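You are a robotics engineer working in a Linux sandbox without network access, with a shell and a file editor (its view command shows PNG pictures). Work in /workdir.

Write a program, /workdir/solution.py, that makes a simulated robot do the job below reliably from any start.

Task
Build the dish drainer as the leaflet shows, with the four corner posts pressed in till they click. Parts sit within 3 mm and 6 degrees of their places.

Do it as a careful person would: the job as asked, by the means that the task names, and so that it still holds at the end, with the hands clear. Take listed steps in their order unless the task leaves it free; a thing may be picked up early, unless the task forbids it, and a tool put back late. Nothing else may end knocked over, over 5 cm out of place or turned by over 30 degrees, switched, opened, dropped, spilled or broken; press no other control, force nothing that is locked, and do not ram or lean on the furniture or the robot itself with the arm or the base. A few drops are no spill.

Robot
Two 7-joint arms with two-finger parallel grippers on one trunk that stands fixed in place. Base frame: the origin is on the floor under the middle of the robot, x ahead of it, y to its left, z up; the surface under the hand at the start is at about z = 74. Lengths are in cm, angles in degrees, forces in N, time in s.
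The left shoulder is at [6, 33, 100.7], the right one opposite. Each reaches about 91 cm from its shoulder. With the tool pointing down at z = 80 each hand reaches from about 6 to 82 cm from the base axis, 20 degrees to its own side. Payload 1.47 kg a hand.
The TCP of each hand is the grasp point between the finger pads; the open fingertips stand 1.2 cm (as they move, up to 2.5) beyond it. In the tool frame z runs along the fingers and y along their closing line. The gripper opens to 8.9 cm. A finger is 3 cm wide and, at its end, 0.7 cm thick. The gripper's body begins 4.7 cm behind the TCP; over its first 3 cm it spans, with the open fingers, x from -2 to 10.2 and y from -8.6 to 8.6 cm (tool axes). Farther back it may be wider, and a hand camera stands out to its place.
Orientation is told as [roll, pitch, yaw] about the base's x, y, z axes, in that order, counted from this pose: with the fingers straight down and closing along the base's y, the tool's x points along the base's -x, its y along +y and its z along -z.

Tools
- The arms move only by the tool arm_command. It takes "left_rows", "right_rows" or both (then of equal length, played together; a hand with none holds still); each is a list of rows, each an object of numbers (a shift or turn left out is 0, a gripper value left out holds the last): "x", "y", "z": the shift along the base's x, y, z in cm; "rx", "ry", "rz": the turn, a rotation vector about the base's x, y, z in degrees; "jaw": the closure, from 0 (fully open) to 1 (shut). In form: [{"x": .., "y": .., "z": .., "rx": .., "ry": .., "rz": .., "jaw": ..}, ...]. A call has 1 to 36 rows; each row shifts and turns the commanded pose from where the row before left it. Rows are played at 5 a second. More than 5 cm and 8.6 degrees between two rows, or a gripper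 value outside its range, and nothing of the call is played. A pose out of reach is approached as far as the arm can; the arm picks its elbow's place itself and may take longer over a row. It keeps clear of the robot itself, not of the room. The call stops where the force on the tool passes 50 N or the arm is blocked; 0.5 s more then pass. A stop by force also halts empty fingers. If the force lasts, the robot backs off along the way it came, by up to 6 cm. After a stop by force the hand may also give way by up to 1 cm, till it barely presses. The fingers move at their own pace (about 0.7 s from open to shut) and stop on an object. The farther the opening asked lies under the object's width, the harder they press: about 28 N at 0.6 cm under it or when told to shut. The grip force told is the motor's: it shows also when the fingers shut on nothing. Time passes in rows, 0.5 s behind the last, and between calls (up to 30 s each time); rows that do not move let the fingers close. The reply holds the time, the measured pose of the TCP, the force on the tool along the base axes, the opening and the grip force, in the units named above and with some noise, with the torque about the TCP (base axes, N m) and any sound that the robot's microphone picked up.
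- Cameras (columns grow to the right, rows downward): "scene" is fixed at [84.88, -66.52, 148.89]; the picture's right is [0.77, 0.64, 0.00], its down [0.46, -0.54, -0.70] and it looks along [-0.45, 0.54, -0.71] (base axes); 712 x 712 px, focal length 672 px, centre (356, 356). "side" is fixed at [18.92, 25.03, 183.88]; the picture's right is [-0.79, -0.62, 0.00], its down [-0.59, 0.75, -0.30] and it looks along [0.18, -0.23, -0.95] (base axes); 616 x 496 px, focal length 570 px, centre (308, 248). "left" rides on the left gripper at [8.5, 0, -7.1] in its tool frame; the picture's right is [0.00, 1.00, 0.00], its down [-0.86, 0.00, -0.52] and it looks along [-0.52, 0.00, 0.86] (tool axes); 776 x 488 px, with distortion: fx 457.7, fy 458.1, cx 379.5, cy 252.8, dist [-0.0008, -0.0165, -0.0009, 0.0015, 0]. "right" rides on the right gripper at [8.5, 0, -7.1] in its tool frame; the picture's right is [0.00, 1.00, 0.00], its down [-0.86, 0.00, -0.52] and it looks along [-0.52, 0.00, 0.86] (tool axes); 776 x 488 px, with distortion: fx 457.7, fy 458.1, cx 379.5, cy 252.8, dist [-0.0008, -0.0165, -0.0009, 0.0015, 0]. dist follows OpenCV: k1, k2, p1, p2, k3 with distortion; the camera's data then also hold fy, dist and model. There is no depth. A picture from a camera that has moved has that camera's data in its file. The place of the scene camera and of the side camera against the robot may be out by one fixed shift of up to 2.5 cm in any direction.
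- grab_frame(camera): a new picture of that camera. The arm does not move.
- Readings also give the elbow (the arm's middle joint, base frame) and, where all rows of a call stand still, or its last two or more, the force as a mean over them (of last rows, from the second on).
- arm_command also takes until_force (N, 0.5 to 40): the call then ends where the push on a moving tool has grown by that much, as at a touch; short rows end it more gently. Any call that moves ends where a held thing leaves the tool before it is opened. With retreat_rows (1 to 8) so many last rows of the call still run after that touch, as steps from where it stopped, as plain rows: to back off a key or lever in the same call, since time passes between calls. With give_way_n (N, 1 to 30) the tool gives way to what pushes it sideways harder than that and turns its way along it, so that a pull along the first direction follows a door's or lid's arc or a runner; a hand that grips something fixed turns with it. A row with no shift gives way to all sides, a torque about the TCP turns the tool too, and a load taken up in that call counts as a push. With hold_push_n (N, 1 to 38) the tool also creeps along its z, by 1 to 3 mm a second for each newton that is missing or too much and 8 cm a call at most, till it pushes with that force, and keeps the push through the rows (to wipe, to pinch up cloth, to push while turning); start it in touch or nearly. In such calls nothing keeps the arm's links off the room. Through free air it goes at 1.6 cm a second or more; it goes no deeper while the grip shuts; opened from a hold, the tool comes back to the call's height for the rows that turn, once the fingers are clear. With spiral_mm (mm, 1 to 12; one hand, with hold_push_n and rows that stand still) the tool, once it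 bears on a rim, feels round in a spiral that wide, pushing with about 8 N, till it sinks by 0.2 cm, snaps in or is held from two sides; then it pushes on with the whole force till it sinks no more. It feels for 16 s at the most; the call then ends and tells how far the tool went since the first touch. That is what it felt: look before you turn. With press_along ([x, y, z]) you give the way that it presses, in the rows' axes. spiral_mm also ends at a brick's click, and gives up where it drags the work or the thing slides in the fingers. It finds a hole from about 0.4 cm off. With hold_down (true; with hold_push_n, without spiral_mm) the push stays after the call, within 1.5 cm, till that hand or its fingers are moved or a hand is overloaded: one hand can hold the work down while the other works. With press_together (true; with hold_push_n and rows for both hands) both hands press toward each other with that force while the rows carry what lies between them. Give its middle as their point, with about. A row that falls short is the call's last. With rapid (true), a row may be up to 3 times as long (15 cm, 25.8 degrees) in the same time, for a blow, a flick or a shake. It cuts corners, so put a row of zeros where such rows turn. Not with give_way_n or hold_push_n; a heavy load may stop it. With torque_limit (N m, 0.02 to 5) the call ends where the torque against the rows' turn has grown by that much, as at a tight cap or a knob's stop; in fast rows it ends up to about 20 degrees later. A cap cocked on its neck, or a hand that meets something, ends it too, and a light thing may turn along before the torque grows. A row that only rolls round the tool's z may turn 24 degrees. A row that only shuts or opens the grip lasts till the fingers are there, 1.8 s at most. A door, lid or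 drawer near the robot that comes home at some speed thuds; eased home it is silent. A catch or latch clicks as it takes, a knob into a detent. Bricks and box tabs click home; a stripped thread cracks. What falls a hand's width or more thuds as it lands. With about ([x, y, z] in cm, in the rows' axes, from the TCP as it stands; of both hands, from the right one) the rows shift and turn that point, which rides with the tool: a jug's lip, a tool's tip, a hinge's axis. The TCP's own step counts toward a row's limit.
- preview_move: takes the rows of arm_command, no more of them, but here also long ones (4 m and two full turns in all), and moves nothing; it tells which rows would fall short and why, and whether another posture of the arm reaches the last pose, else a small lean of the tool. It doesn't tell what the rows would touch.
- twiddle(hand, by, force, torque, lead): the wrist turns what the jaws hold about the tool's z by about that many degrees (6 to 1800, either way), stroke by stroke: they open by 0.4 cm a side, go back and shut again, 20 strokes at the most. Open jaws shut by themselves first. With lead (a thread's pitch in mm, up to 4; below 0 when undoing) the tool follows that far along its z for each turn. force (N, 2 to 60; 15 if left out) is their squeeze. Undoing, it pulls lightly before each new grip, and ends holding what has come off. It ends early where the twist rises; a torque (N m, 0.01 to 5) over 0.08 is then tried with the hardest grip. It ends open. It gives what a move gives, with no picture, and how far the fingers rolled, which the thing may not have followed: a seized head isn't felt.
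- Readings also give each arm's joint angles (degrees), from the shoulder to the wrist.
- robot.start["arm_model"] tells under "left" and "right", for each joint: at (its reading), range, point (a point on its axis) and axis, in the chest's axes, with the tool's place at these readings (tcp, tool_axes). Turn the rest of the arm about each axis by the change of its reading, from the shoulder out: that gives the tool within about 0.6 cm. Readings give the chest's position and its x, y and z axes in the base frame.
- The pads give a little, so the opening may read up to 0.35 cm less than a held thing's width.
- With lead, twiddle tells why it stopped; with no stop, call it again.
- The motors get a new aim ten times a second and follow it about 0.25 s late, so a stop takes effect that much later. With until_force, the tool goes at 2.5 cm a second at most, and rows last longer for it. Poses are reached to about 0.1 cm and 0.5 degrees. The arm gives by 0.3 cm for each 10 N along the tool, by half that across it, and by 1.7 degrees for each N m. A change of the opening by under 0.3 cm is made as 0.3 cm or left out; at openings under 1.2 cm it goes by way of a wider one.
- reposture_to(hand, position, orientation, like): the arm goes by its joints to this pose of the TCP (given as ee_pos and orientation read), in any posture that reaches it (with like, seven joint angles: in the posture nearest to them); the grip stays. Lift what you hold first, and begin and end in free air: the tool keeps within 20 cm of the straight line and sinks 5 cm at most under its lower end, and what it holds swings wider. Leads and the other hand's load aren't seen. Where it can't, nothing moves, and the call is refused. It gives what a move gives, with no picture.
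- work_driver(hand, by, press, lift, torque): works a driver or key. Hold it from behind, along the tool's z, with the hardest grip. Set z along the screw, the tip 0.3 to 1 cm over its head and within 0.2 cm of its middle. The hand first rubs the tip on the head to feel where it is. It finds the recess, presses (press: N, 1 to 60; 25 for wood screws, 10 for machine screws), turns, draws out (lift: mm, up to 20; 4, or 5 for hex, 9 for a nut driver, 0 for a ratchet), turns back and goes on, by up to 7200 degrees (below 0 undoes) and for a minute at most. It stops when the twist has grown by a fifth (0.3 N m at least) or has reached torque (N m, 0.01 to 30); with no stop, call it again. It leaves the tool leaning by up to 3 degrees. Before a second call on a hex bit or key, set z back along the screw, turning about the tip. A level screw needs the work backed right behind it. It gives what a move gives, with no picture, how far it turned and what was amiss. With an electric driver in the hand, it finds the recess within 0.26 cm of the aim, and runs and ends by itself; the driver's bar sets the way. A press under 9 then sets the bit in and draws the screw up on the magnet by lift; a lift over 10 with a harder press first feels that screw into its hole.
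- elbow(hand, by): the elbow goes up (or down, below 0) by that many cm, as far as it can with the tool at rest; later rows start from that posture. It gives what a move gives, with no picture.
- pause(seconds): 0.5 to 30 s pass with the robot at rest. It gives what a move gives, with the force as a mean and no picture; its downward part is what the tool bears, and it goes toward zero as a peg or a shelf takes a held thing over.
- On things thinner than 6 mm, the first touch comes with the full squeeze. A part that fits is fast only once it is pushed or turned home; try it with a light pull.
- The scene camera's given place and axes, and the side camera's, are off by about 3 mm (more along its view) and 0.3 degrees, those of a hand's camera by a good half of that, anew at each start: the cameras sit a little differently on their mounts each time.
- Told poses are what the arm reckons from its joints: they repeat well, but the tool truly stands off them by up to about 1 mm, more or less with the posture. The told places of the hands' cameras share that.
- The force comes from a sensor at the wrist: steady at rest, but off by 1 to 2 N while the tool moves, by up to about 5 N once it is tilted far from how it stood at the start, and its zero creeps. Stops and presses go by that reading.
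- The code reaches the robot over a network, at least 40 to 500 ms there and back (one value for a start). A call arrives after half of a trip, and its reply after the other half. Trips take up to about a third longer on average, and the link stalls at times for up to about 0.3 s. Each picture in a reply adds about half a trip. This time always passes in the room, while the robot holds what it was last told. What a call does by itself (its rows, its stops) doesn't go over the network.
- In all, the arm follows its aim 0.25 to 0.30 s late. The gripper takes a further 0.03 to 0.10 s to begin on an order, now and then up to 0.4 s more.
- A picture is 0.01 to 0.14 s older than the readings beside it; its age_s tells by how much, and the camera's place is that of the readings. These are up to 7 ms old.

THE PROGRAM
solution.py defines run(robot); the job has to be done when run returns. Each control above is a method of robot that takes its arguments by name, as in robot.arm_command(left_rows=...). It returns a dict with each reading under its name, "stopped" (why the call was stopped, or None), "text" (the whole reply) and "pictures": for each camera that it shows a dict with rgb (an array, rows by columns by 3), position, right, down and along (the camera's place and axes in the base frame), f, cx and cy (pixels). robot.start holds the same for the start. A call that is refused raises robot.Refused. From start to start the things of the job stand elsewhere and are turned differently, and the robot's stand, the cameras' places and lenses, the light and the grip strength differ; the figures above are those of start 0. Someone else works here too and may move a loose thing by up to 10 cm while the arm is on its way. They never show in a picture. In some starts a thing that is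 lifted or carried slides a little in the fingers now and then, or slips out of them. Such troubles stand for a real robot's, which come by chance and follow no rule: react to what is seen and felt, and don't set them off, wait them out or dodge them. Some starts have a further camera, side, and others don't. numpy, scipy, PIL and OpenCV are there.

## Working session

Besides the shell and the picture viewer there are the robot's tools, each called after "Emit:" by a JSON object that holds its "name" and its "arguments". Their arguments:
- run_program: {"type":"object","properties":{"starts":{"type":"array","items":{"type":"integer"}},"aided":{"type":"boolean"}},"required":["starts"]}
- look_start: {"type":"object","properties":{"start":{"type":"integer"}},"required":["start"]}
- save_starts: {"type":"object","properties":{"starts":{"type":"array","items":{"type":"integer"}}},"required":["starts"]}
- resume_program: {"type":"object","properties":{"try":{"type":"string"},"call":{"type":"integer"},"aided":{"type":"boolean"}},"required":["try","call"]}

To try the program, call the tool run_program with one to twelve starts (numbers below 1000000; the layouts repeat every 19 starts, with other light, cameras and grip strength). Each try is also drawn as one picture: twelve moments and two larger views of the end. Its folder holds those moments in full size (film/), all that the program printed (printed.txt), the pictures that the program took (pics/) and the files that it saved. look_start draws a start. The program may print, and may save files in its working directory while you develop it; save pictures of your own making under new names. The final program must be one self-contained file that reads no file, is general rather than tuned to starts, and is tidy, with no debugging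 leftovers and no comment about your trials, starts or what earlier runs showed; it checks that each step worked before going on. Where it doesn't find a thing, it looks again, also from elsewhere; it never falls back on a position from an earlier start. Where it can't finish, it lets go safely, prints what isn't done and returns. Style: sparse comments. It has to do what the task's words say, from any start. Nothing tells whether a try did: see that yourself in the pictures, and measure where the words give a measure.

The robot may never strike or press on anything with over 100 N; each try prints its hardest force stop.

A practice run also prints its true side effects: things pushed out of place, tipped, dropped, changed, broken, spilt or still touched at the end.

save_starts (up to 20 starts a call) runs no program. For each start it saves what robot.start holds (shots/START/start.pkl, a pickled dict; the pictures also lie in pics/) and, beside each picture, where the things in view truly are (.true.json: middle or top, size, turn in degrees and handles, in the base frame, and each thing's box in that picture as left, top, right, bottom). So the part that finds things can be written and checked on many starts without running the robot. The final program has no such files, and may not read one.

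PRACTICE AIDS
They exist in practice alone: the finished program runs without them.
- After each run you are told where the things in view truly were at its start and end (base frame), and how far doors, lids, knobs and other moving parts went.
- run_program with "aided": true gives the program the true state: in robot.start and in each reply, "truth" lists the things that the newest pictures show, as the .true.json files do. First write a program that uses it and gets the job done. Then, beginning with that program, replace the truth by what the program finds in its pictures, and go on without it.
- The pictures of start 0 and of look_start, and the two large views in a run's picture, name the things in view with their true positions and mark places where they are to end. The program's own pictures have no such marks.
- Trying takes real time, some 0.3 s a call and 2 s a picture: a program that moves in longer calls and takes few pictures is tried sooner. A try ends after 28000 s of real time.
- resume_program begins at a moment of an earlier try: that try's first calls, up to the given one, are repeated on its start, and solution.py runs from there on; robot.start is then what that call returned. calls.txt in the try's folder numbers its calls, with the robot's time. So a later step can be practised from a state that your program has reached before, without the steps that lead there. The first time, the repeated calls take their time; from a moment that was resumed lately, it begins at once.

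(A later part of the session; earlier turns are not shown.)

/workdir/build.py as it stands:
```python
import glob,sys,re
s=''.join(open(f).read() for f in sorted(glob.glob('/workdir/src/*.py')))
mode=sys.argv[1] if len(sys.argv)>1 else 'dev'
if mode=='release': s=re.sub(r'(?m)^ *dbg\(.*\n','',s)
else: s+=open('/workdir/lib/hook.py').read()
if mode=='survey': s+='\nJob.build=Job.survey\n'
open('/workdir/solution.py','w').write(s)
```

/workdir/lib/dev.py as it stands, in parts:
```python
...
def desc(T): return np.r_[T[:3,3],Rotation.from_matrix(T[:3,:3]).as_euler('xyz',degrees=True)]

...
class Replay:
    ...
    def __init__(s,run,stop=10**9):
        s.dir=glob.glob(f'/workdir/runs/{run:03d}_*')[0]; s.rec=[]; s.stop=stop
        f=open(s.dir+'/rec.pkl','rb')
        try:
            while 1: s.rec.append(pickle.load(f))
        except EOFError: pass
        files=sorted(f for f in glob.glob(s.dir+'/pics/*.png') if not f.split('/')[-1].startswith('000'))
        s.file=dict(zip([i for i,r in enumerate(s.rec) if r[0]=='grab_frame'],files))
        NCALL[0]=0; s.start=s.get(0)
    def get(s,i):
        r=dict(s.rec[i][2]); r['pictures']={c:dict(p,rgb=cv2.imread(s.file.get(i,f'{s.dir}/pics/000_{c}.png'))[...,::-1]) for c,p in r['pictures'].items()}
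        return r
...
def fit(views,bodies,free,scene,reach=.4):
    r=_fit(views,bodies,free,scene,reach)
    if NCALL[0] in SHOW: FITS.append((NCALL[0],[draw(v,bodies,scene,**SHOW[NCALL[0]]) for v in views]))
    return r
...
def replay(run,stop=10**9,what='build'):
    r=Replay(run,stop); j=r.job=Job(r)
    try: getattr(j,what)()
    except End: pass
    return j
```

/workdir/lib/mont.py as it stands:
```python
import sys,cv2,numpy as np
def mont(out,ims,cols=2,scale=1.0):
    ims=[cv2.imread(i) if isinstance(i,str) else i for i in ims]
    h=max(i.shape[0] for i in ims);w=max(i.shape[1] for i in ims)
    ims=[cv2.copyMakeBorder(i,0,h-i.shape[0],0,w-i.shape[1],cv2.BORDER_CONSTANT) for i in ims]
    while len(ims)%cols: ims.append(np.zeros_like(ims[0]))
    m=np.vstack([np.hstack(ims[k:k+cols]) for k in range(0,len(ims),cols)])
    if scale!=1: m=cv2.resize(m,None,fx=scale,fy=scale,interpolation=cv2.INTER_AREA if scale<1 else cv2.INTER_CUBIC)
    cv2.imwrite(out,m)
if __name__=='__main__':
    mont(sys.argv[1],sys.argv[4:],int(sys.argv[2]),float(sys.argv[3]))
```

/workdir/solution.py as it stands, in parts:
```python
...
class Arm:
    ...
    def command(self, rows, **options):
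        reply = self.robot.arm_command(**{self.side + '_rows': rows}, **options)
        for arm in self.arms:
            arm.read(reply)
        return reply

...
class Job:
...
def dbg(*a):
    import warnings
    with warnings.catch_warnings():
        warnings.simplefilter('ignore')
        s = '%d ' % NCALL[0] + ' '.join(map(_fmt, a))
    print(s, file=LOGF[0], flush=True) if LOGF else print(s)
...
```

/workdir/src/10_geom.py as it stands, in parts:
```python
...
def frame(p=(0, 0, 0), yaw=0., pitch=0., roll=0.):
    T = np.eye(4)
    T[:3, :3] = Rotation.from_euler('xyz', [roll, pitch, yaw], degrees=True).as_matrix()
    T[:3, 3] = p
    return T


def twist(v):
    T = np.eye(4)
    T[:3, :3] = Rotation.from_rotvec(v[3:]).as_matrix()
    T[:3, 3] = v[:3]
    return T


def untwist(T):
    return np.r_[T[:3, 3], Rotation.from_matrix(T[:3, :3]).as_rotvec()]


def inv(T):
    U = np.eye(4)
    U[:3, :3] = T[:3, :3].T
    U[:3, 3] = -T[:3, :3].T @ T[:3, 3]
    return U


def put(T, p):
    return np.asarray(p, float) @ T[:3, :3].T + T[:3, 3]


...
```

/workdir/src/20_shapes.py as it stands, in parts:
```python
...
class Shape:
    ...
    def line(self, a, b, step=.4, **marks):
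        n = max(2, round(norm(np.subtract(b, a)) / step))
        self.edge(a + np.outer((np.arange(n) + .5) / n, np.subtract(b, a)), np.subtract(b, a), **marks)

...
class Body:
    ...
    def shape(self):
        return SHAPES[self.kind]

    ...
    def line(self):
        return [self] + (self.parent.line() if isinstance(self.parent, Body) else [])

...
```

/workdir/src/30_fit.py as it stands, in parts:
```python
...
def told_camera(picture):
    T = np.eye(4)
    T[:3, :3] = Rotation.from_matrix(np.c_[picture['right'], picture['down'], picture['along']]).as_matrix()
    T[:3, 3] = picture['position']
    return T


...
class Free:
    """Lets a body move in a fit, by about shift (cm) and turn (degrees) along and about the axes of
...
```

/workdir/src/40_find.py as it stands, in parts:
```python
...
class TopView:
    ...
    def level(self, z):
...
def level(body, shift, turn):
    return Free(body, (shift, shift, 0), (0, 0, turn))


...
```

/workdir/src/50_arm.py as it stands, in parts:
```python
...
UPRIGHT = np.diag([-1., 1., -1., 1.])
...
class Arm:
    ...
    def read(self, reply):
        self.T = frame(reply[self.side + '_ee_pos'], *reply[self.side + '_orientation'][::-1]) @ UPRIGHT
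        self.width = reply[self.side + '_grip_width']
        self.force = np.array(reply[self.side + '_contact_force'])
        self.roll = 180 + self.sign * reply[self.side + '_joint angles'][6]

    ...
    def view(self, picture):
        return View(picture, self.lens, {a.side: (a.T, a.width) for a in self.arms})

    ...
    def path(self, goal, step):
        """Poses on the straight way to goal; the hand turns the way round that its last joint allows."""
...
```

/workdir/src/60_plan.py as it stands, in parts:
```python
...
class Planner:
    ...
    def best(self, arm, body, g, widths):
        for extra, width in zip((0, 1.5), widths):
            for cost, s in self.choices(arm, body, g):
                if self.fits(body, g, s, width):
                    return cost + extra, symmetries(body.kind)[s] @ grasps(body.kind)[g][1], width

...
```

```bash
cd /workdir; grep -v cand runs/005_start0/log.txt | sed -n '11,200p' | cut -c1-200 | grep -v '^ '
```

```text
26 fixture leaflet 1.34 <67.80 -1.38 74.00|0.0 0.0 1.4> 0.73
26 == runner right 0.04 <0.00 0.00 2.81|180.0 0.0 -0.0> (-3.20 4.00 0.72)
32 pre runner (0.91 451) moved <-0.08 -0.00 0.03|1.9 -0.0 -0.1> local <39.88 25.84 75.07|0.4 0.0 62.7>
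37  at <-0.02 0.04 -0.04|0.3 -0.2 -0.0>
38  grip 2.00 (0.00 -0.30 -0.20) <-0.03 0.05 0.01|0.1 -0.4 0.1>
39  lifted 2.00 (0.00 -0.20 -0.60)
41  aim 4 part (0.80 125) base (0.82 118) grip (0.09 -0.05 0.01 -0.01 -0.20 0.12) base (0.08 -0.06 0.00) err (0.03 -0.10 -5.36) w 2.00
46  aim 0.50 part (0.84 125) base (0.79 63) grip (0.03 0.00 -0.03 -0.01 0.16 -0.01) base (-0.02 -0.00 0.00) err (-0.05 0.02 -1.94) w 2.00
49  over <-0.07 -0.06 0.02|0.3 0.2 -0.3>
50  down (-0.02 0.05 0.08) (-0.30 0.80 0.40) d in row 10 (right hand): the force on the tool changed by as much as was asked; the commanded pose now lies on the row's line, as far along as the tool go
53  check (0.90 192) <-0.12 0.03 0.15|-0.1 0.3 0.1>
53 == runner left 0.75 <3.00 -0.00 2.81|180.0 0.0 -0.0> (-3.20 -4.00 0.72)
59 pre runner (0.89 516) moved <-0.04 -0.04 0.08|-2.3 0.0 0.0> local <53.47 44.44 74.63|-6.8 2.8 23.1>
64  at <0.01 -0.06 0.07|-0.0 0.2 0.0>
65  grip 2.00 (0.10 0.50 2.10) <-0.00 -0.06 -0.02|0.0 0.3 0.3>
66  lifted 2.00 (-0.30 0.50 0.10)
68  aim 4 part (0.82 121) base (0.67 206) grip (-0.02 0.05 0.03 -0.11 0.28 0.49) base (-0.09 0.05 0.00) err (0.00 0.01 -5.36) w 2.00
73  aim 0.50 part (0.82 120) base (0.78 93) grip (-0.03 -0.02 -0.00 -0.00 -0.01 0.04) base (-0.00 0.01 -0.00) err (-0.01 -0.10 -1.87) w 2.00
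76  over <-0.10 0.02 -0.04|0.4 0.3 -0.1>
77  down (0.00 0.02 0.03) (-0.80 0.90 1.10) d in row 10 (left hand): the force on the tool changed by as much as was asked; the commanded pose now lies on the row's line, as far along as the tool got
80  check (0.91 217) <-0.00 0.02 0.05|-0.1 -0.4 0.1>
80 == hoop left 0.00 <0.00 0.00 9.51|180.0 0.0 -90.0> (-9.45 0.00 0.72)
83 pre hoop (0.77 68) moved <0.01 -0.04 -0.00|-0.0 0.0 -0.1> local <8.00 -10.25 1.20|-0.0 0.0 89.9>
88  at <0.06 -0.10 0.05|0.3 0.1 0.0>
89  grip 0.60 (-0.10 0.70 0.20) <0.04 -0.08 0.04|0.3 0.1 0.0>
90  lifted 0.60 (-0.10 0.30 -0.30)
92  aim 4 part (0.72 50) base (0.81 275) grip (0.01 0.00 0.00 -0.78 0.54 0.23) base (0.01 -0.03 0.00) err (0.03 -0.07 -5.56) w 0.60
97  aim 0.50 part (0.63 50) base (0.77 159) grip (0.02 0.01 -0.00 0.15 0.39 0.13) base (0.01 0.00 0.00) err (0.09 -0.04 -2.04) w 0.60
100  over <0.01 -0.09 -0.03|-0.0 -0.1 -0.3>
101  down (0.08 -0.09 0.06) (-0.10 0.60 1.10) d in row 11 (left hand): the force on the tool changed by as much as was asked; the commanded pose now lies on the row's line, as far along as the tool go
104  check (0.62 73) <-0.03 -0.07 -0.04|-0.1 0.0 -0.1>
104 == hoop left 0.00 <0.00 0.00 9.51|180.0 0.0 -90.0> (-6.95 0.00 0.72)
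107 pre hoop (0.73 69) moved <-0.01 -0.01 -0.00|-0.0 0.0 -0.1> local <8.00 -6.15 1.20|-0.0 0.0 89.9>
112  at <0.00 0.04 0.10|-0.2 -0.0 0.2>
113  grip 0.60 (0.00 0.60 0.40) <0.00 0.03 0.08|-0.1 0.1 0.2>
114  lifted 0.60 (-0.20 0.50 0.10)
116  aim 4 part (0.72 50) base (0.83 381) grip (0.01 0.02 0.00 0.38 0.39 0.24) base (0.02 -0.01 0.00) err (-0.00 -0.03 -5.61) w 0.60
121  aim 0.50 part (0.63 50) base (0.80 310) grip (0.01 -0.04 0.00 0.15 0.12 -0.10) base (-0.04 -0.02 0.00) err (-0.03 -0.04 -2.04) w 0.60
124  over <-0.02 0.02 0.05|0.4 -0.2 -0.5>
125  down (0.01 -0.07 -0.03) (-0.50 0.40 1.70) d in row 11 (left hand): the force on the tool changed by as much as was asked; the commanded pose now lies on the row's line, as far along as the tool g
128  check (0.26 72) <0.23 -0.01 -0.01|-0.2 -0.4 2.0>
128 == hoop left 0.00 <0.00 0.00 9.51|180.0 0.0 -90.0> (-4.45 0.00 0.72)
131 pre hoop (0.80 68) moved <0.02 0.03 -0.00|0.0 -0.0 0.0> local <8.00 -2.05 1.20|0.0 -0.0 90.0>
136  at <0.02 0.04 -0.06|0.2 -0.3 -0.4>
137  grip 0.60 (-0.30 0.60 0.40) <0.02 0.03 -0.07|0.2 -0.3 -0.3>
138  lifted 0.60 (0.20 0.30 0.00)
140  aim 4 part (0.72 50) base (0.85 423) grip (0.01 0.02 0.00 0.12 0.41 0.21) base (-0.00 0.00 0.00) err (-0.07 0.02 -5.60) w 0.60
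143  aim 0.50 part (0.72 50) base (0.77 342) grip (0.02 0.01 -0.00 0.00 0.52 0.05) base (0.00 -0.01 0.00) err (0.00 0.02 -2.13) w 0.60
144  over <0.01 -0.01 0.01|-0.2 -0.1 0.2>
145  down (0.10 -0.02 0.03) (-0.20 0.60 1.40) d in row 12 (left hand): the force on the tool changed by as much as was asked; the commanded pose now lies on the row's line, as far along as the tool go
148  check (0.57 84) <-0.01 -0.10 0.02|-0.2 0.1 -0.0>
148 == hoop left 0.00 <0.00 0.00 9.51|180.0 0.0 -90.0> (-1.95 0.00 0.72)
151 pre hoop (0.80 68) moved <0.01 0.03 0.00|-0.0 -0.0 -0.2> local <8.00 2.05 1.20|-0.0 -0.0 89.8>
153  at <-0.04 -0.03 0.03|0.3 0.1 0.1>
154  grip 0.60 (-0.50 -0.20 0.30) <-0.07 0.02 0.01|0.2 0.1 0.1>
155  lifted 0.60 (-0.20 0.30 0.00)
157  aim 4 part (0.72 50) base (0.85 445) grip (0.03 0.01 0.00 -0.15 1.06 0.21) base (0.04 0.05 -0.00) err (-0.02 -0.07 -5.64) w 0.60
162  aim 0.50 part (0.71 50) base (0.80 356) grip (0.02 0.02 -0.01 -0.10 0.52 0.06) base (-0.01 -0.01 -0.00) err (-0.06 0.06 -2.09) w 0.60
165  over <0.03 -0.01 -0.03|-0.5 -0.0 0.1>
166  down (0.04 -0.04 0.06) (-0.10 0.30 1.20) d in row 11 (left hand): the force on the tool changed by as much as was asked; the commanded pose now lies on the row's line, as far along as the tool go
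169  check (0.64 84) <-0.04 -0.05 -0.01|0.2 -1.9 -0.1>
169 == hoop left 0.00 <0.00 0.00 9.51|180.0 0.0 -90.0> (0.55 0.00 0.72)
172 pre hoop (0.84 69) moved <0.00 -0.00 0.00|-0.0 -0.0 -0.1> local <8.00 6.15 1.20|-0.0 -0.0 89.9>
177  at <-0.03 0.00 0.03|0.1 0.1 0.1>
178  grip 0.60 (-0.30 0.30 0.40) <0.03 0.08 0.01|0.1 0.1 0.1>
179  lifted 0.60 (-0.40 0.20 0.30)
181  aim 4 part (0.74 50) base (0.84 446) grip (0.02 0.01 0.00 0.51 0.74 0.11) base (0.00 -0.01 0.00) err (-0.07 0.02 -5.54) w 0.60
186  aim 0.50 part (0.76 50) base (0.79 399) grip (0.01 -0.01 -0.00 -0.08 0.28 -0.04) base (0.00 -0.01 -0.00) err (0.00 0.02 -2.21) w 0.60
189  over <-0.03 0.01 0.02|-0.3 -0.1 0.2>
190  down (-0.00 0.00 -0.02) (-0.10 0.00 0.90) d in row 12 (left hand): the force on the tool changed by as much as was asked; the commanded pose now lies on the row's line, as far along as the tool g
193  check (0.63 73) <-0.09 -0.03 0.01|-0.1 0.0 -0.3>
193 == hoop left 0.00 <0.00 0.00 9.51|180.0 0.0 -90.0> (3.05 0.00 0.72)
196 pre hoop (0.81 71) moved <0.03 0.02 0.00|0.0 -0.1 -0.2> local <8.00 10.25 1.20|0.0 -0.1 89.8>
198  at <0.00 0.05 0.08|0.2 -0.2 0.1>
199  grip 0.60 (-0.20 0.30 0.10) <0.01 0.05 0.06|0.2 -0.1 0.1>
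200  lifted 0.60 (-0.20 0.20 0.00)
202  aim 4 part (0.77 50) base (0.84 431) grip (0.01 0.02 0.01 -0.05 0.41 0.15) base (-0.02 0.02 0.00) err (-0.16 0.01 -5.78) w 0.60
207  aim 0.50 part (0.81 50) base (0.80 369) grip (0.03 -0.02 -0.00 -0.26 0.55 -0.04) base (0.00 0.01 -0.00) err (-0.03 -0.05 -2.15) w 0.60
210  over <-0.00 0.03 0.01|0.1 -0.4 -0.1>
211  down (-0.06 -0.10 -0.01) (0.50 0.00 1.50) d in row 12 (left hand): the force on the tool changed by as much as was asked; the commanded pose now lies on the row's line, as far along as the tool g
214  check (0.61 84) <0.01 -0.06 -0.04|-0.8 -2.6 -0.5>
214 == holder right 0.00 <0.00 0.00 8.27|180.0 0.0 -90.0> (9.40 0.00 0.72)
215 TRAVEL stopped in row 12 (left hand): the arm was blocked; the commanded pose is now the measured one <35.61 25.85 98.47|-179.9 -0.1 -1.0> <27.00 45.81 104.00|180.0 0.0 -0.0> 11.4, 120.5]
left joints allow a turn about the tool's z of: [260.0, -240.0]
the left forearm leant on something, up to 40 N
chest position: [-0.0, -0.04, 100.71]
chest axes: [[1.0, 0.0, -0.0001], [0.0, 1.0, 0.0005], [0.0001, -0.0005, 1.0]]
hardest press of base, trunk or arm so far: 33 N
stops so far: 1
stopped in row 12 (left hand): the arm was blocked; the commanded pose is now the measured one
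215 Traceback (most recent call last):
<run_path>.Trouble: stopped in row 12 (left hand): the arm was blocked; the commanded pose is now the measured one

215 real 308.24 cpu 31.15
```

```bash
cd /workdir; cat > t1.py <<'E'
import sys; sys.path.insert(0,'lib')
from dev import *
r=Replay(5)
for i,(n,k,q) in enumerate(r.rec):
    if n=='arm_command' and len(list(k.values())[0])>7 and (i<95 or i>200):
        s=list(k)[0][:-5]; print(i,s,q[s+'_ee_pos'],q[s+'_orientation'],np.round(q[s+'_joint angles']),q[s+'_elbow'])
print(r.rec[215][2]['text'][-900:])
# commanded vs measured
for rng in (range(42,50),range(118,126)):
  for i in rng:
    n,k,q=r.rec[i]
    if n!='arm_command': continue
    s=list(k)[0][:-5]; d=np.sum([[w.get(a,0) for a in ('x','y','z','rx','ry','rz')] for w in k[s+'_rows']],0)
    p=[x[2] for x in r.rec[:i] if x[0]=='arm_command'][-1]
    T=lambda q:frame(q[s+'_ee_pos'],*q[s+'_orientation'][::-1])
    m=np.r_[(T(q)-T(p))[:3,3],np.degrees(untwist(T(q)@inv(T(p)))[3:])]
    print(i,len(k[s+'_rows']),d.round(2),m.round(2),(m-d).round(2))
E
python t1.py
```

```text
1 left [26.97, 45.8, 103.97] [-0.1, -0.2, -179.9] [-22. -47.  -6. 143.  -5.  84. -25.] [-10.99, 26.9, 124.38]
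2 right [43.68, 1.77, 92.71] [-0.3, -0.1, -34.7] [  87.   15.  -48.  111.   13.   60. -112.] [10.4, -22.21, 128.1]
4 right [50.86, -1.09, 93.9] [0.2, 15.1, -144.6] [ 99.  18. -68. 117.  24.  43. -17.] [9.1, -21.6, 127.99]
6 right [51.12, -8.93, 92.74] [0.0, 0.0, 105.6] [ 96.  39. -83. 109.  41.  71.  74.] [9.21, -13.69, 123.09]
8 right [45.8, -42.48, 101.17] [0.2, 10.1, 75.4] [  92.   38. -116.  122.   25.   76.   70.] [10.22, -16.7, 125.18]
10 right [51.5, -36.46, 101.61] [-0.1, 14.9, 175.7] [ 122.   23. -132.  128.   23.   55.  -18.] [4.88, -23.8, 129.0]
12 right [46.89, -29.71, 101.16] [0.1, 9.9, -84.4] [ 139.   16. -144.  122.   20.   73. -108.] [5.19, -28.21, 130.13]
14 right [26.96, -50.04, 103.93] [0.1, 0.1, 179.6] [ 111.   46. -160.  140.   14.   84.  -55.] [1.43, -16.11, 124.7]
15 left [43.49, -5.95, 92.56] [-0.1, 0.2, 31.0] [ 28.  16.  20. 104.  -6.  60. -99.] [16.6, 25.29, 127.4]
17 left [51.07, -3.37, 93.87] [0.2, 15.1, 140.8] [ 32.  12.   7. 111.  -2.  41.   1.] [15.2, 26.39, 128.21]
19 left [51.65, 4.5, 92.57] [-0.3, -0.1, -108.8] [ 38.  15.  -6. 105.   2.  60. 102.] [16.5, 25.69, 127.6]
21 left [46.42, 38.22, 101.06] [0.2, 10.1, -81.7] [ 20. -14. -20. 123. -15.  72. 104.] [4.59, 35.4, 130.32]
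23 left [51.53, 31.74, 101.46] [0.0, 14.7, 178.5] [ 38. -18. -33. 129. -14.  52.  11.] [3.9, 38.29, 129.89]
25 left [46.1, 25.47, 101.08] [0.0, 10.1, 78.1] [ 63. -21. -51. 123.  -7.  70. -85.] [6.2, 41.58, 129.2]
27 left [27.12, 45.77, 103.98] [0.0, 0.0, -179.9] [ 10. -54. -26. 142. -20.  90.  -6.] [-14.29, 38.8, 121.7]
29 right [42.6, 25.61, 87.71] [-0.3, -0.1, 172.3] [ 86.  75. -83.  50.  74.  94.  44.] [13.39, -5.0, 107.7]
31 right [39.92, 25.88, 84.88] [1.8, 0.1, -117.0] [ 93.  75. -80.  59.  71.  89. -27.] [9.48, -4.19, 107.4]
40 right [53.53, 1.0, 82.89] [0.1, -0.5, -91.2] [ 89.  69. -81.  93.  68.  80. -89.] [11.59, -5.5, 110.59]
50 right [53.53, 0.95, 77.58] [0.4, -0.4, -90.9] [ 88.  72. -76.  95.  72.  75. -91.] [11.88, -4.91, 108.7]
54 right [26.96, -50.02, 104.0] [-0.3, 0.0, 179.8] [  84.   56. -144.  138.   29.   93.  -73.] [11.4, -11.49, 120.5]
56 left [55.34, 42.4, 87.15] [0.0, 0.0, 130.3] [ 33.  18. -46. 117.  17.  51. -72.] [18.49, 29.4, 127.51]
58 left [56.21, 45.91, 84.2] [4.7, -2.6, -157.2] [ 32.  31. -54. 111.  35.  57. -17.] [23.17, 27.41, 124.32]
67 left [45.55, -1.79, 82.94] [-0.1, 0.5, 89.1] [ 69.  24. -30. 114.  16.  46. -61.] [14.09, 19.1, 125.7]
77 left [45.54, -1.78, 77.61] [-0.2, 0.2, 89.4] [ 66.  30. -26. 115.  20.  40. -63.] [15.61, 17.0, 123.89]
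82 left [55.06, 17.69, 89.69] [0.3, 0.0, 178.6] [ 65.  20. -52. 113.  19.  56.   2.] [15.2, 23.1, 127.2]
201 left [49.6, -5.07, 89.96] [0.2, 0.3, 178.9] [ 70.  28. -35.  96.  18.  61.  28.] [14.81, 17.39, 124.51]
211 left [49.38, -5.19, 84.16] [-0.2, -0.3, 178.7] [ 68.  33. -32.  99.  21.  55.  27.] [15.8, 15.81, 122.9]
215 left [35.61, 25.85, 98.47] [-0.1, 0.1, 179.0] [ 58. -43. -36. 143. -24.  75.  36.] [-0.3, 48.89, 125.11]
9.0]
left_contact_force: [-0.2, 0.3, 0.3]
left_moment: [-0.06, -0.03, 0.0]
left_grip_width: 1.4
left_grip_force: 0.1
left_joint angles: [58.0, -43.0, -35.6, 143.3, -24.3, 75.2, 36.0]
left_elbow: [-0.3, 48.89, 125.11]
right_ee_pos: [27.0, -50.04, 103.97]
right_orientation: [-0.3, 0.0, 179.8]
right_contact_force: [-0.4, -0.2, -0.6]
right_moment: [0.04, -0.06, 0.02]
right_grip_width: 2.84
right_grip_force: 0.0
right_joint angles: [83.8, 56.3, -144.4, 137.9, 29.1, 92.7, -73.0]
right_elbow: [11.39, -11.4, 120.5]
left joints allow a turn about the tool's z of: [260.0, -240.0]
the left forearm leant on something, up to 40 N
chest position: [-0.0, -0.04, 100.71]
chest axes: [[1.0, 0.0, -0.0001], [0.0, 1.0, 0.0005], [0.0001, -0.0005, 1.0]]
hardest press of base, trunk or arm so far: 33 N
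stops so far: 1
stopped in row 12 (left hand): the arm was blocked; the commanded pose is now the measured one
42 2 [ 0.03 -0.1  -3.46  0.32  0.1   0.18] [-0.06 -0.03 -3.46  0.41  0.39  0.1 ] [-0.09  0.07 -0.    0.08  0.29 -0.09]
43 1 [ 0.09 -0.07  0.   -0.08 -0.29  0.08] [ 0.14 -0.01  0.01 -0.41 -0.39  0.5 ] [ 0.05  0.06  0.01 -0.32 -0.1   0.42]
44 1 [-0.05 -0.06 -0.01  0.32  0.1  -0.42] [-0.06 -0.12 -0.07  0.7  -0.01 -0.6 ] [-0.01 -0.06 -0.06  0.38 -0.11 -0.18]
45 1 [ 0.01  0.06  0.06 -0.38  0.11  0.18] [ 0.05  0.04  0.07 -0.29  0.41  0.  ] [ 0.04 -0.02  0.01  0.09  0.29 -0.18]
47 1 [-0.05  0.02 -0.14 -0.24 -0.28  0.2 ] [-0.02  0.   -0.12 -0.41 -0.39  0.4 ] [ 0.03 -0.02  0.02 -0.17 -0.11  0.2 ]
48 1 [-0.03  0.02 -0.02  0.17  0.11 -0.2 ] [-0.07  0.1  -0.01 -0.   -0.   -0.4 ] [-0.04  0.08  0.01 -0.17 -0.11 -0.2 ]
49 1 [ 0.04 -0.08 -0.01  0.17  0.11  0.2 ] [-0.02 -0.15 -0.02  0.41  0.39  0.5 ] [-0.06 -0.07 -0.01  0.24  0.28  0.3 ]
118 1 [ 0.03  0.06  0.05 -0.38  0.21 -0.22] [ 0.08  0.03  0.02 -0.4   0.4  -0.1 ] [ 0.05 -0.03 -0.03 -0.02  0.19  0.13]
119 1 [-0.05  0.03  0.03  0.02 -0.19 -0.13] [-0.06  0.08  0.12 -0.2  -0.2  -0.3 ] [-0.01  0.05  0.09 -0.22 -0.   -0.17]
120 1 [ 0.01 -0.05 -0.09  0.22  0.    0.17] [ 0.01  0.   -0.15  0.1  -0.   -0.  ] [ 0.    0.05 -0.06 -0.12 -0.01 -0.17]
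122 1 [-0.03 -0.04 -0.04 -0.03  0.12  0.06] [-0.02 -0.15  0.04  0.    0.    0.  ] [ 0.01 -0.11  0.08  0.03 -0.12 -0.06]
123 1 [-0.01  0.11 -0.08 -0.03  0.12  0.06] [ 0.04  0.17 -0.13  0.    0.    0.  ] [ 0.05  0.06 -0.05  0.03 -0.12 -0.06]
124 1 [-0.05 -0.06  0.05 -0.03  0.12  0.06] [-0.07 -0.08  0.    0.4   0.3   0.6 ] [-0.02 -0.02 -0.05  0.43  0.17  0.54]
125 11 [ 0.02  0.02 -2.75 -0.43 -0.17 -0.53] [ 0.03 -0.05 -1.98 -0.5  -0.29 -0.6 ] [ 0.01 -0.07  0.77 -0.07 -0.12 -0.06]
```

```bash
cd /workdir; ls runs/005_start0/film; python - <<'E'
import cv2
im=cv2.imread('/workdir/runs/005_start0/film.png'); print(im.shape)
h=im.shape[0]; cv2.imwrite('/workdir/v/a.png',im[int(h*.55):])
E
```

```text
00_0s.png
01_20s.png
02_50s.png
03_69s.png
04_100s.png
05_118s.png
06_151s.png
07_178s.png
08_211s.png
09_248s.png
10_309s.png
11_344s.png
(1000, 1280, 3)
```

View /workdir/v/a.png

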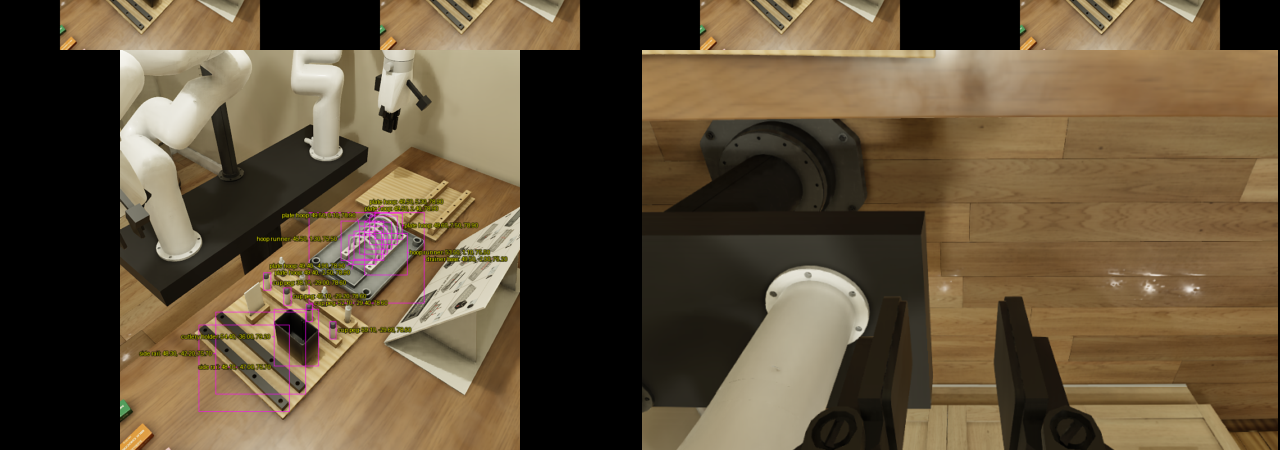

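```bash
cd /workdir; cat > t1.py <<'E'
import sys; sys.path.insert(0,'lib')
from dev import *
r=Replay(5)
T=lambda q,s:frame(q[s+'_ee_pos'],*q[s+'_orientation'][::-1])
C={s:T(r.rec[0][2],s) for s in ('left','right')}
for i,(n,k,q) in enumerate(r.rec[:76]):
    if n=='grab_frame' and i>55:
        s=k['camera']; print('   cam',desc(inv(T(last,s)@UPRIGHT)@told_camera(q['pictures'][s])).round(2))
    if n!='arm_command': continue
    s=list(k)[0][:-5]; last=q
    for w in k[s+'_rows']:
        d=np.array([w.get(a,0) for a in ('x','y','z','rx','ry','rz')]); p=C[s][:3,3]+d[:3]
        C[s]=twist(np.r_[0,0,0,np.radians(d[3:])])@C[s]; C[s][:3,3]=p
    M=T(q,s)
    if s=='left' and i>14: print(i,len(k[s+'_rows']),d.round(2),np.r_[(M-C[s])[:3,3],np.degrees(untwist(M@inv(C[s]))[3:])].round(2),q['stopped'] or '')
j=replay(5,214,) if 0 else None
ims=[r.get(i)['pictures']['left']['rgb'][...,::-1] for i in (121,128,214)]
mont('v/a.png',[cv2.resize(i[60:420,160:620],None,fx=1.15,fy=1.15) for i in ims],3)
E
python t1.py
```

```text
15 23 [0. 0. 0. 0. 0. 0.] [ 0.05 -0.17 -0.07 -0.17 -0.1   0.13] 
17 20 [ 0.  0.  0. -0. -0. -0.] [ 0.19 -0.14 -0.01 -0.09 -0.06 -0.04] 
19 20 [ 0.  0.  0.  0.  0. -0.] [ 0.18 -0.08 -0.07  0.08  0.24  0.2 ] 
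21 13 [ 0.  0.  0.  0.  0. -0.] [ 0.18 -0.15 -0.03  0.09  0.03  0.16] 
23 19 [ 0.  0.  0. -0. -0.  0.] [ 0.14 -0.12 -0.07  0.01  0.2   0.32] 
25 19 [ 0.  0.  0. -0.  0.  0.] [ 0.14 -0.03 -0.01  0.09 -0.05  0.07] 
27 18 [0. 0. 0. 0. 0. 0.] [ 0.26 -0.07 -0.03  0.04  0.1   0.16] 
55 1 [0 0 0 0 0 0] [ 0.24 -0.09 -0.03  0.04  0.1   0.16] 
56 12 [0. 0. 0. 0. 0. 0.] [ 0.2  -0.07 -0.03  0.11  0.03  0.32] 
   cam [  8.45  -0.03  -7.08 -31.08   0.07  90.05]
58 14 [ 0.    0.   -2.93  0.   -0.    0.  ] [ 0.13 -0.07 -0.02 -0.13 -0.18  0.07] 
   cam [  8.53   0.01  -7.05 -31.22  -0.02  90.05]
60 2 [-0.05  0.17 -2.23 -1.01 -0.29  0.19] [ 0.19 -0.07 -0.   -0.09  0.22  0.08] 
61 1 [-0.06  0.   -0.01 -0.04 -0.4  -0.01] [ 0.2  -0.07  0.01 -0.05 -0.15  0.21] 
62 1 [-0.01  0.   -0.01 -0.04  0.36 -0.13] [ 0.23 -0.05  0.02  0.08  0.29  0.22] 
63 1 [-0.03 -0.03 -0.01 -0.13 -0.44 -0.01] [ 0.16 -0.1   0.   -0.17  0.35  0.35] 
64 3 [ 0.06 -0.07 -0.82  0.08 -0.02 -0.04] [ 0.14 -0.05 -0.07 -0.07  0.12  0.37] 
65 1 [0 0 0 0 0 0] [ 0.13 -0.04  0.02 -0.03  0.03  0.07] 
66 3 [0. 0. 1. 0. 0. 0.] [ 0.17 -0.05 -0.   -0.03  0.03  0.07] 
67 22 [ 0.    0.   -2.35 -0.    0.    0.  ] [ 0.27  0.   -0.01 -0.16 -0.07  0.3 ] 
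   cam [  8.5    0.03  -7.05 -31.1    0.05  90.06]
69 2 [ 0.    0.01 -1.73  0.23 -0.01  0.16] [ 0.18  0.   -0.05 -0.02 -0.17 -0.01] 
70 1 [ 0.09  0.    0.03 -0.13  0.09  0.31] [ 0.19 -0.06  0.01  0.11 -0.25  0.18] 
71 1 [-0.01  0.06 -0.06 -0.14  0.09 -0.19] [ 0.24 -0.05 -0.03 -0.05  0.16  0.36] 
72 1 [-0.05 -0.01  0.04  0.16 -0.41 -0.19] [ 0.24  0.03 -0.06  0.09  0.17  0.05] 
   cam [  8.48   0.01  -7.05 -31.09  -0.01  90.11]
74 1 [-0.01 -0.1  -0.07 -0.15 -0.01  0.38] [ 0.23 -0.03  0.    0.23  0.08  0.07] 
75 1 [ 0.01  0.07 -0.07 -0.14  0.09 -0.02] [ 0.21 -0.11 -0.06  0.38  0.09  0.19] 
```

View /workdir/v/a.png

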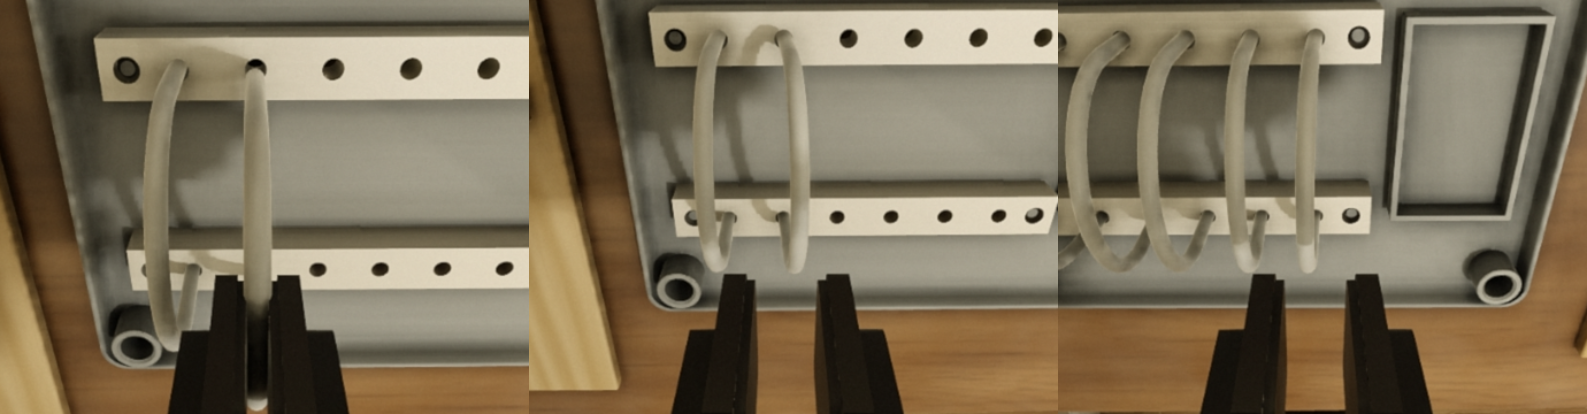

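```bash
cd /workdir; python build.py; cat >> solution.py <<'E'
def _run(robot):
    j=Job(robot); a=j.arms[1]; C=[a.T.copy()]
    def go(tag,n=1,**d):
        o={k:d.pop(k) for k in ('until_force',) if k in d}
        a.command([d or dict(x=0.)]*n,**o)
        v=np.array([d.get(k,0) for k in ('x','y','z','rx','ry','rz')])*n
        p=C[0][:3,3]+v[:3]; C[0]=twist(np.r_[0,0,0,np.radians(v[3:])])@C[0]; C[0][:3,3]=p
        dbg(tag,np.r_[(a.T-C[0])[:3,3],np.degrees(untwist(a.T@inv(C[0]))[3:])])
    go('big',4,x=3.,y=2.,z=-2.,rz=8.)
    for i in range(4): go('zero')
    for s in (.01,.03,.06,.12):
        for i in range(5): go(f'x{s}',x=s)
    for s in (.1,.25):
        for i in range(5): go(f'rz{s}',rz=s)
    for i in range(8): go('z',4,z=.25*(-1)**i)
    for i in range(6): go('zf',4,z=.25*(-1)**i,until_force=8)
    for i in range(2):
        r=robot.elbow(hand='right',by=10); dbg(r['right_joint angles'],r['right_elbow'],r['right_ee_pos'],r['time'],r['text'][-200:])
    r=robot.preview_move(left_rows=[dict(x=50.)]); dbg(r['text'],list(r))
E
```

```text
(no output)
```

Emit:
{"name": "run_program", "arguments": {"starts": [0]}}

```text
start 0: the program ran to its end; ended at 58 s after 52 calls; force stops 0; side effects: none; picture: runs/006_start0/film.png
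truly, at the start (base frame, cm): drainer base middle [49.5, -2.0, 75.2], turned -91.0 degrees; hoop runner middle [53.4, 44.5, 75.4], turned -157.0 degrees; hoop runner middle [39.9, 25.9, 75.8], turned -117.0 degrees; plate hoop middle [55.4, 38.2, 79.4], turned -91.0 degrees; plate hoop middle [55.3, 34.1, 79.4], turned -91.0 degrees; plate hoop middle [55.3, 30.0, 79.4], turned -91.0 degrees; plate hoop middle [55.2, 25.9, 79.4], turned -91.0 degrees; plate hoop middle [55.1, 21.8, 79.4], turned -91.0 degrees; plate hoop middle [55.0, 17.7, 79.4], turned -91.0 degrees; side rail middle [48.1, -47.0, 75.7], turned -2.0 degrees; side rail middle [48.3, -42.2, 75.7], turned -2.0 degrees; cup peg middle [38.1, -29.0, 78.6], turned -92.0 degrees; cup peg middle [45.1, -29.2, 78.6], turned -92.0 degrees; cup peg middle [52.1, -29.4, 78.6], turned -92.0 degrees; cup peg middle [59.1, -29.6, 78.6], turned -92.0 degrees; cutlery holder middle [54.4, -36.0, 79.2], turned -92.0 degrees
truly, at the end (base frame, cm): drainer base middle [49.5, -2.0, 75.2], turned -91.0 degrees; hoop runner middle [53.4, 44.5, 75.4], turned -157.0 degrees; hoop runner middle [39.9, 25.9, 75.8], turned -117.0 degrees; plate hoop middle [55.4, 38.2, 79.4], turned -91.0 degrees; plate hoop middle [55.3, 34.1, 79.4], turned -91.0 degrees; plate hoop middle [55.3, 30.0, 79.4], turned -91.0 degrees; plate hoop middle [55.2, 25.9, 79.4], turned -91.0 degrees; plate hoop middle [55.1, 21.8, 79.4], turned -91.0 degrees; plate hoop middle [55.0, 17.7, 79.4], turned -91.0 degrees; side rail middle [48.1, -47.0, 75.7], turned -2.0 degrees; side rail middle [48.3, -42.2, 75.7], turned -2.0 degrees; cup peg middle [38.1, -29.0, 78.6], turned -92.0 degrees; cup peg middle [45.1, -29.2, 78.6], turned -92.0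 degrees; cup peg middle [52.1, -29.4, 78.6], turned -92.0 degrees; cup peg middle [59.1, -29.6, 78.6], turned -92.0 degrees; cutlery holder middle [54.4, -36.0, 79.2], turned -92.0 degrees
```

```bash
cd /workdir; cat runs/006_start0/log.txt | cut -c1-400 | awk 'NR<=49{printf "%s%s", $0, (NR%2?"   ":"\n")} NR>49{print}'
```

```text
1 big (0.05 0.02 0.05 -0.28 0.06 0.40)   2 zero (0.00 0.03 0.02 -0.17 -0.11 0.20)
3 zero (0.00 0.03 0.02 -0.17 -0.11 0.20)   4 zero (0.00 0.03 0.02 -0.22 -0.02 0.20)
5 zero (0.00 0.03 0.02 -0.22 -0.02 0.20)   6 x0.01 (-0.01 0.03 0.02 -0.17 -0.11 0.20)
7 x0.01 (-0.02 0.03 0.02 -0.17 -0.11 0.20)   8 x0.01 (-0.03 0.03 0.02 -0.17 -0.11 0.20)
9 x0.01 (-0.04 0.03 0.02 -0.17 -0.11 0.20)   10 x0.01 (-0.05 0.03 0.02 -0.17 -0.11 0.20)
11 x0.03 (-0.01 -0.06 0.00 -0.22 -0.02 0.20)   12 x0.03 (0.03 0.02 0.02 -0.22 -0.02 0.20)
13 x0.03 (-0.01 0.01 0.02 -0.17 -0.11 0.20)   14 x0.03 (-0.04 0.01 0.02 -0.17 -0.11 0.20)
15 x0.03 (-0.07 0.01 0.02 -0.17 -0.11 0.20)   16 x0.06 (0.01 0.00 -0.01 -0.22 -0.02 0.20)
17 x0.06 (-0.06 0.00 0.02 -0.17 -0.11 0.20)   18 x0.06 (0.03 -0.01 -0.02 -0.22 -0.02 0.20)
19 x0.06 (-0.02 -0.02 0.01 -0.17 -0.11 0.20)   20 x0.06 (0.01 0.05 0.00 -0.22 -0.02 0.20)
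21 x0.12 (-0.05 -0.04 0.01 -0.22 -0.02 0.20)   22 x0.12 (-0.01 0.01 0.04 -0.22 -0.02 0.20)
23 x0.12 (0.01 -0.03 0.03 -0.22 -0.02 0.20)   24 x0.12 (-0.03 0.04 0.02 -0.22 -0.02 0.20)
25 x0.12 (0.00 0.03 0.00 -0.22 -0.02 0.20)   26 rz0.1 (0.00 0.03 0.00 -0.22 -0.02 0.10)
27 rz0.1 (0.00 0.03 0.00 -0.17 -0.11 0.00)   28 rz0.1 (0.00 0.03 0.00 -0.22 -0.02 -0.10)
29 rz0.1 (0.00 0.03 0.00 -0.17 -0.11 -0.20)   30 rz0.1 (0.00 0.03 0.00 -0.17 -0.11 0.20)
31 rz0.25 (0.00 0.03 0.01 -0.17 -0.11 -0.05)   32 rz0.25 (0.00 0.03 0.01 -0.17 -0.11 0.20)
33 rz0.25 (0.00 0.03 0.01 -0.17 -0.11 -0.05)   34 rz0.25 (0.00 0.03 0.01 -0.17 -0.11 0.20)
35 rz0.25 (0.00 0.03 0.01 -0.17 -0.11 -0.05)   36 z (0.01 0.00 0.01 -0.25 -0.17 -0.05)
37 z (0.00 0.02 -0.01 -0.22 -0.03 -0.05)   38 z (-0.01 0.02 0.02 -0.17 -0.11 -0.05)
39 z (-0.01 -0.01 0.07 -0.17 -0.11 -0.05)   40 z (0.01 0.01 0.08 -0.25 -0.17 -0.05)
41 z (-0.03 0.00 0.03 -0.22 -0.03 -0.05)   42 z (-0.02 0.05 0.06 -0.25 -0.17 -0.05)
43 z (-0.01 -0.01 0.00 -0.17 -0.11 -0.05)   44 zf (-0.03 0.02 0.04 -0.17 -0.11 -0.05)
45 zf (-0.03 -0.02 -0.01 -0.22 -0.03 -0.05)   46 zf (-0.04 0.00 -0.01 -0.17 -0.11 -0.05)
47 zf (0.00 -0.02 -0.01 -0.22 -0.03 -0.05)   48 zf (-0.03 -0.04 0.09 -0.25 -0.17 -0.05)
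49 zf (-0.05 -0.02 0.04 -0.22 -0.03 -0.05)   50 (60.60 -22.60 -32.30 116.70 -12.00 82.90 -148.30) (4.90 -40.61 129.49) (41.91 -19.59 108.04) 56.10 right_elbow: [4.9, -40.61, 129.49]
right hand out of reach, approached as far as the arm can: row 1
chest position: [-0.01, 0.0, 100.71]
chest axes: [[1.0, 0.0, 0.0], [0.0, 1.0, 0.0], [0.0, 0.0, 1.0]]
51 (41.30 -19.40 -17.20 116.90 -5.70 81.90 -154.20) (3.30 -37.50 129.99) (41.91 -19.60 108.04) 57.40 
right_elbow: [3.3, -37.5, 129.99]
right hand out of reach, approached as far as the arm can: row 1
chest position: [-0.01, 0.0, 100.71]
chest axes: [[1.0, 0.0, 0.0], [0.0, 1.0, 0.0], [0.0, 0.0, 1.0]]
52 left hand would fall short: row 1 (row 1: the arm is stretched; short by 29.5 cm and 0.0 degrees; no clear posture reaches the last pose from here) (stopped text left hand would fall short pictures)
52 real 31.19 cpu 0.73
```

```bash
cd /workdir
cat > t1.py <<'E'
import sys; sys.path.insert(0,'lib')
from dev import *
import io,contextlib
with contextlib.redirect_stdout(io.StringIO()): j=replay(5,214)
a=j.arms[1]; r=j.robot
hoops=[b for b in j.placed.values() if b.kind=='hoop']; others=[b for b in j.bodies if j.base in b.line() and b.kind!='hoop']
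for c,n in ((104,1),(116,1),(128,2),(140,2),(148,3),(157,3),(169,4),(193,5),(214,6)):
    a.read(r.rec[c-1][2]); v=a.view(r.get(c)['pictures']['left']); out=[]
    fit([v],others,[level(j.base,.1,.1)],others+hoops[:n],.2)
    for h in hoops[:n]:
        L=h.local.copy(); best=(0,)
        for t in (-5,-2.5,0,2.5,5):
            h.local=L@frame((0,0,.8),pitch=t)@frame((0,0,-.8))
            s=fit([v],[h],[Free(h,(.03,.03,0),(.2,2,.3),frame((0,0,.8)))],others+hoops[:n],.15)[h][0]
            if s>best[0]: best=(s,desc(inv(L)@h.local)[4],put(inv(L)@h.local,(0,0,4.2))[0])
        h.local=L; out.append('%.2f %5.1f %5.2f'%best)
    print(c,' | '.join(out))
E
python t1.py
```

```text
104 0.62  -0.2 -0.01
116 0.72  -0.2 -0.03
128 0.73  -0.2 -0.03 | 0.64   3.5  0.23
140 0.71  -0.3 -0.02 | 0.63   3.6  0.23
148 0.71  -0.3 -0.03 | 0.70  -2.7 -0.12 | 0.55   0.1 -0.01
157 0.70  -0.1 -0.01 | 0.65  -2.6 -0.12 | 0.72  -0.1  0.02
169 0.67  -0.1 -0.02 | 0.67  -4.6 -0.24 | 0.71  -0.0  0.02 | 0.62  -2.1 -0.17
193 0.68  -0.2 -0.00 | 0.67  -5.3 -0.30 | 0.65  -0.1  0.02 | 0.72  -2.6 -0.15 | 0.62  -0.4 -0.06
214 0.71   0.2  0.02 | 0.74  -5.1 -0.29 | 0.65   0.1  0.03 | 0.65  -2.1 -0.11 | 0.73  -0.5 -0.02 | 0.60  -2.8 -0.17
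```

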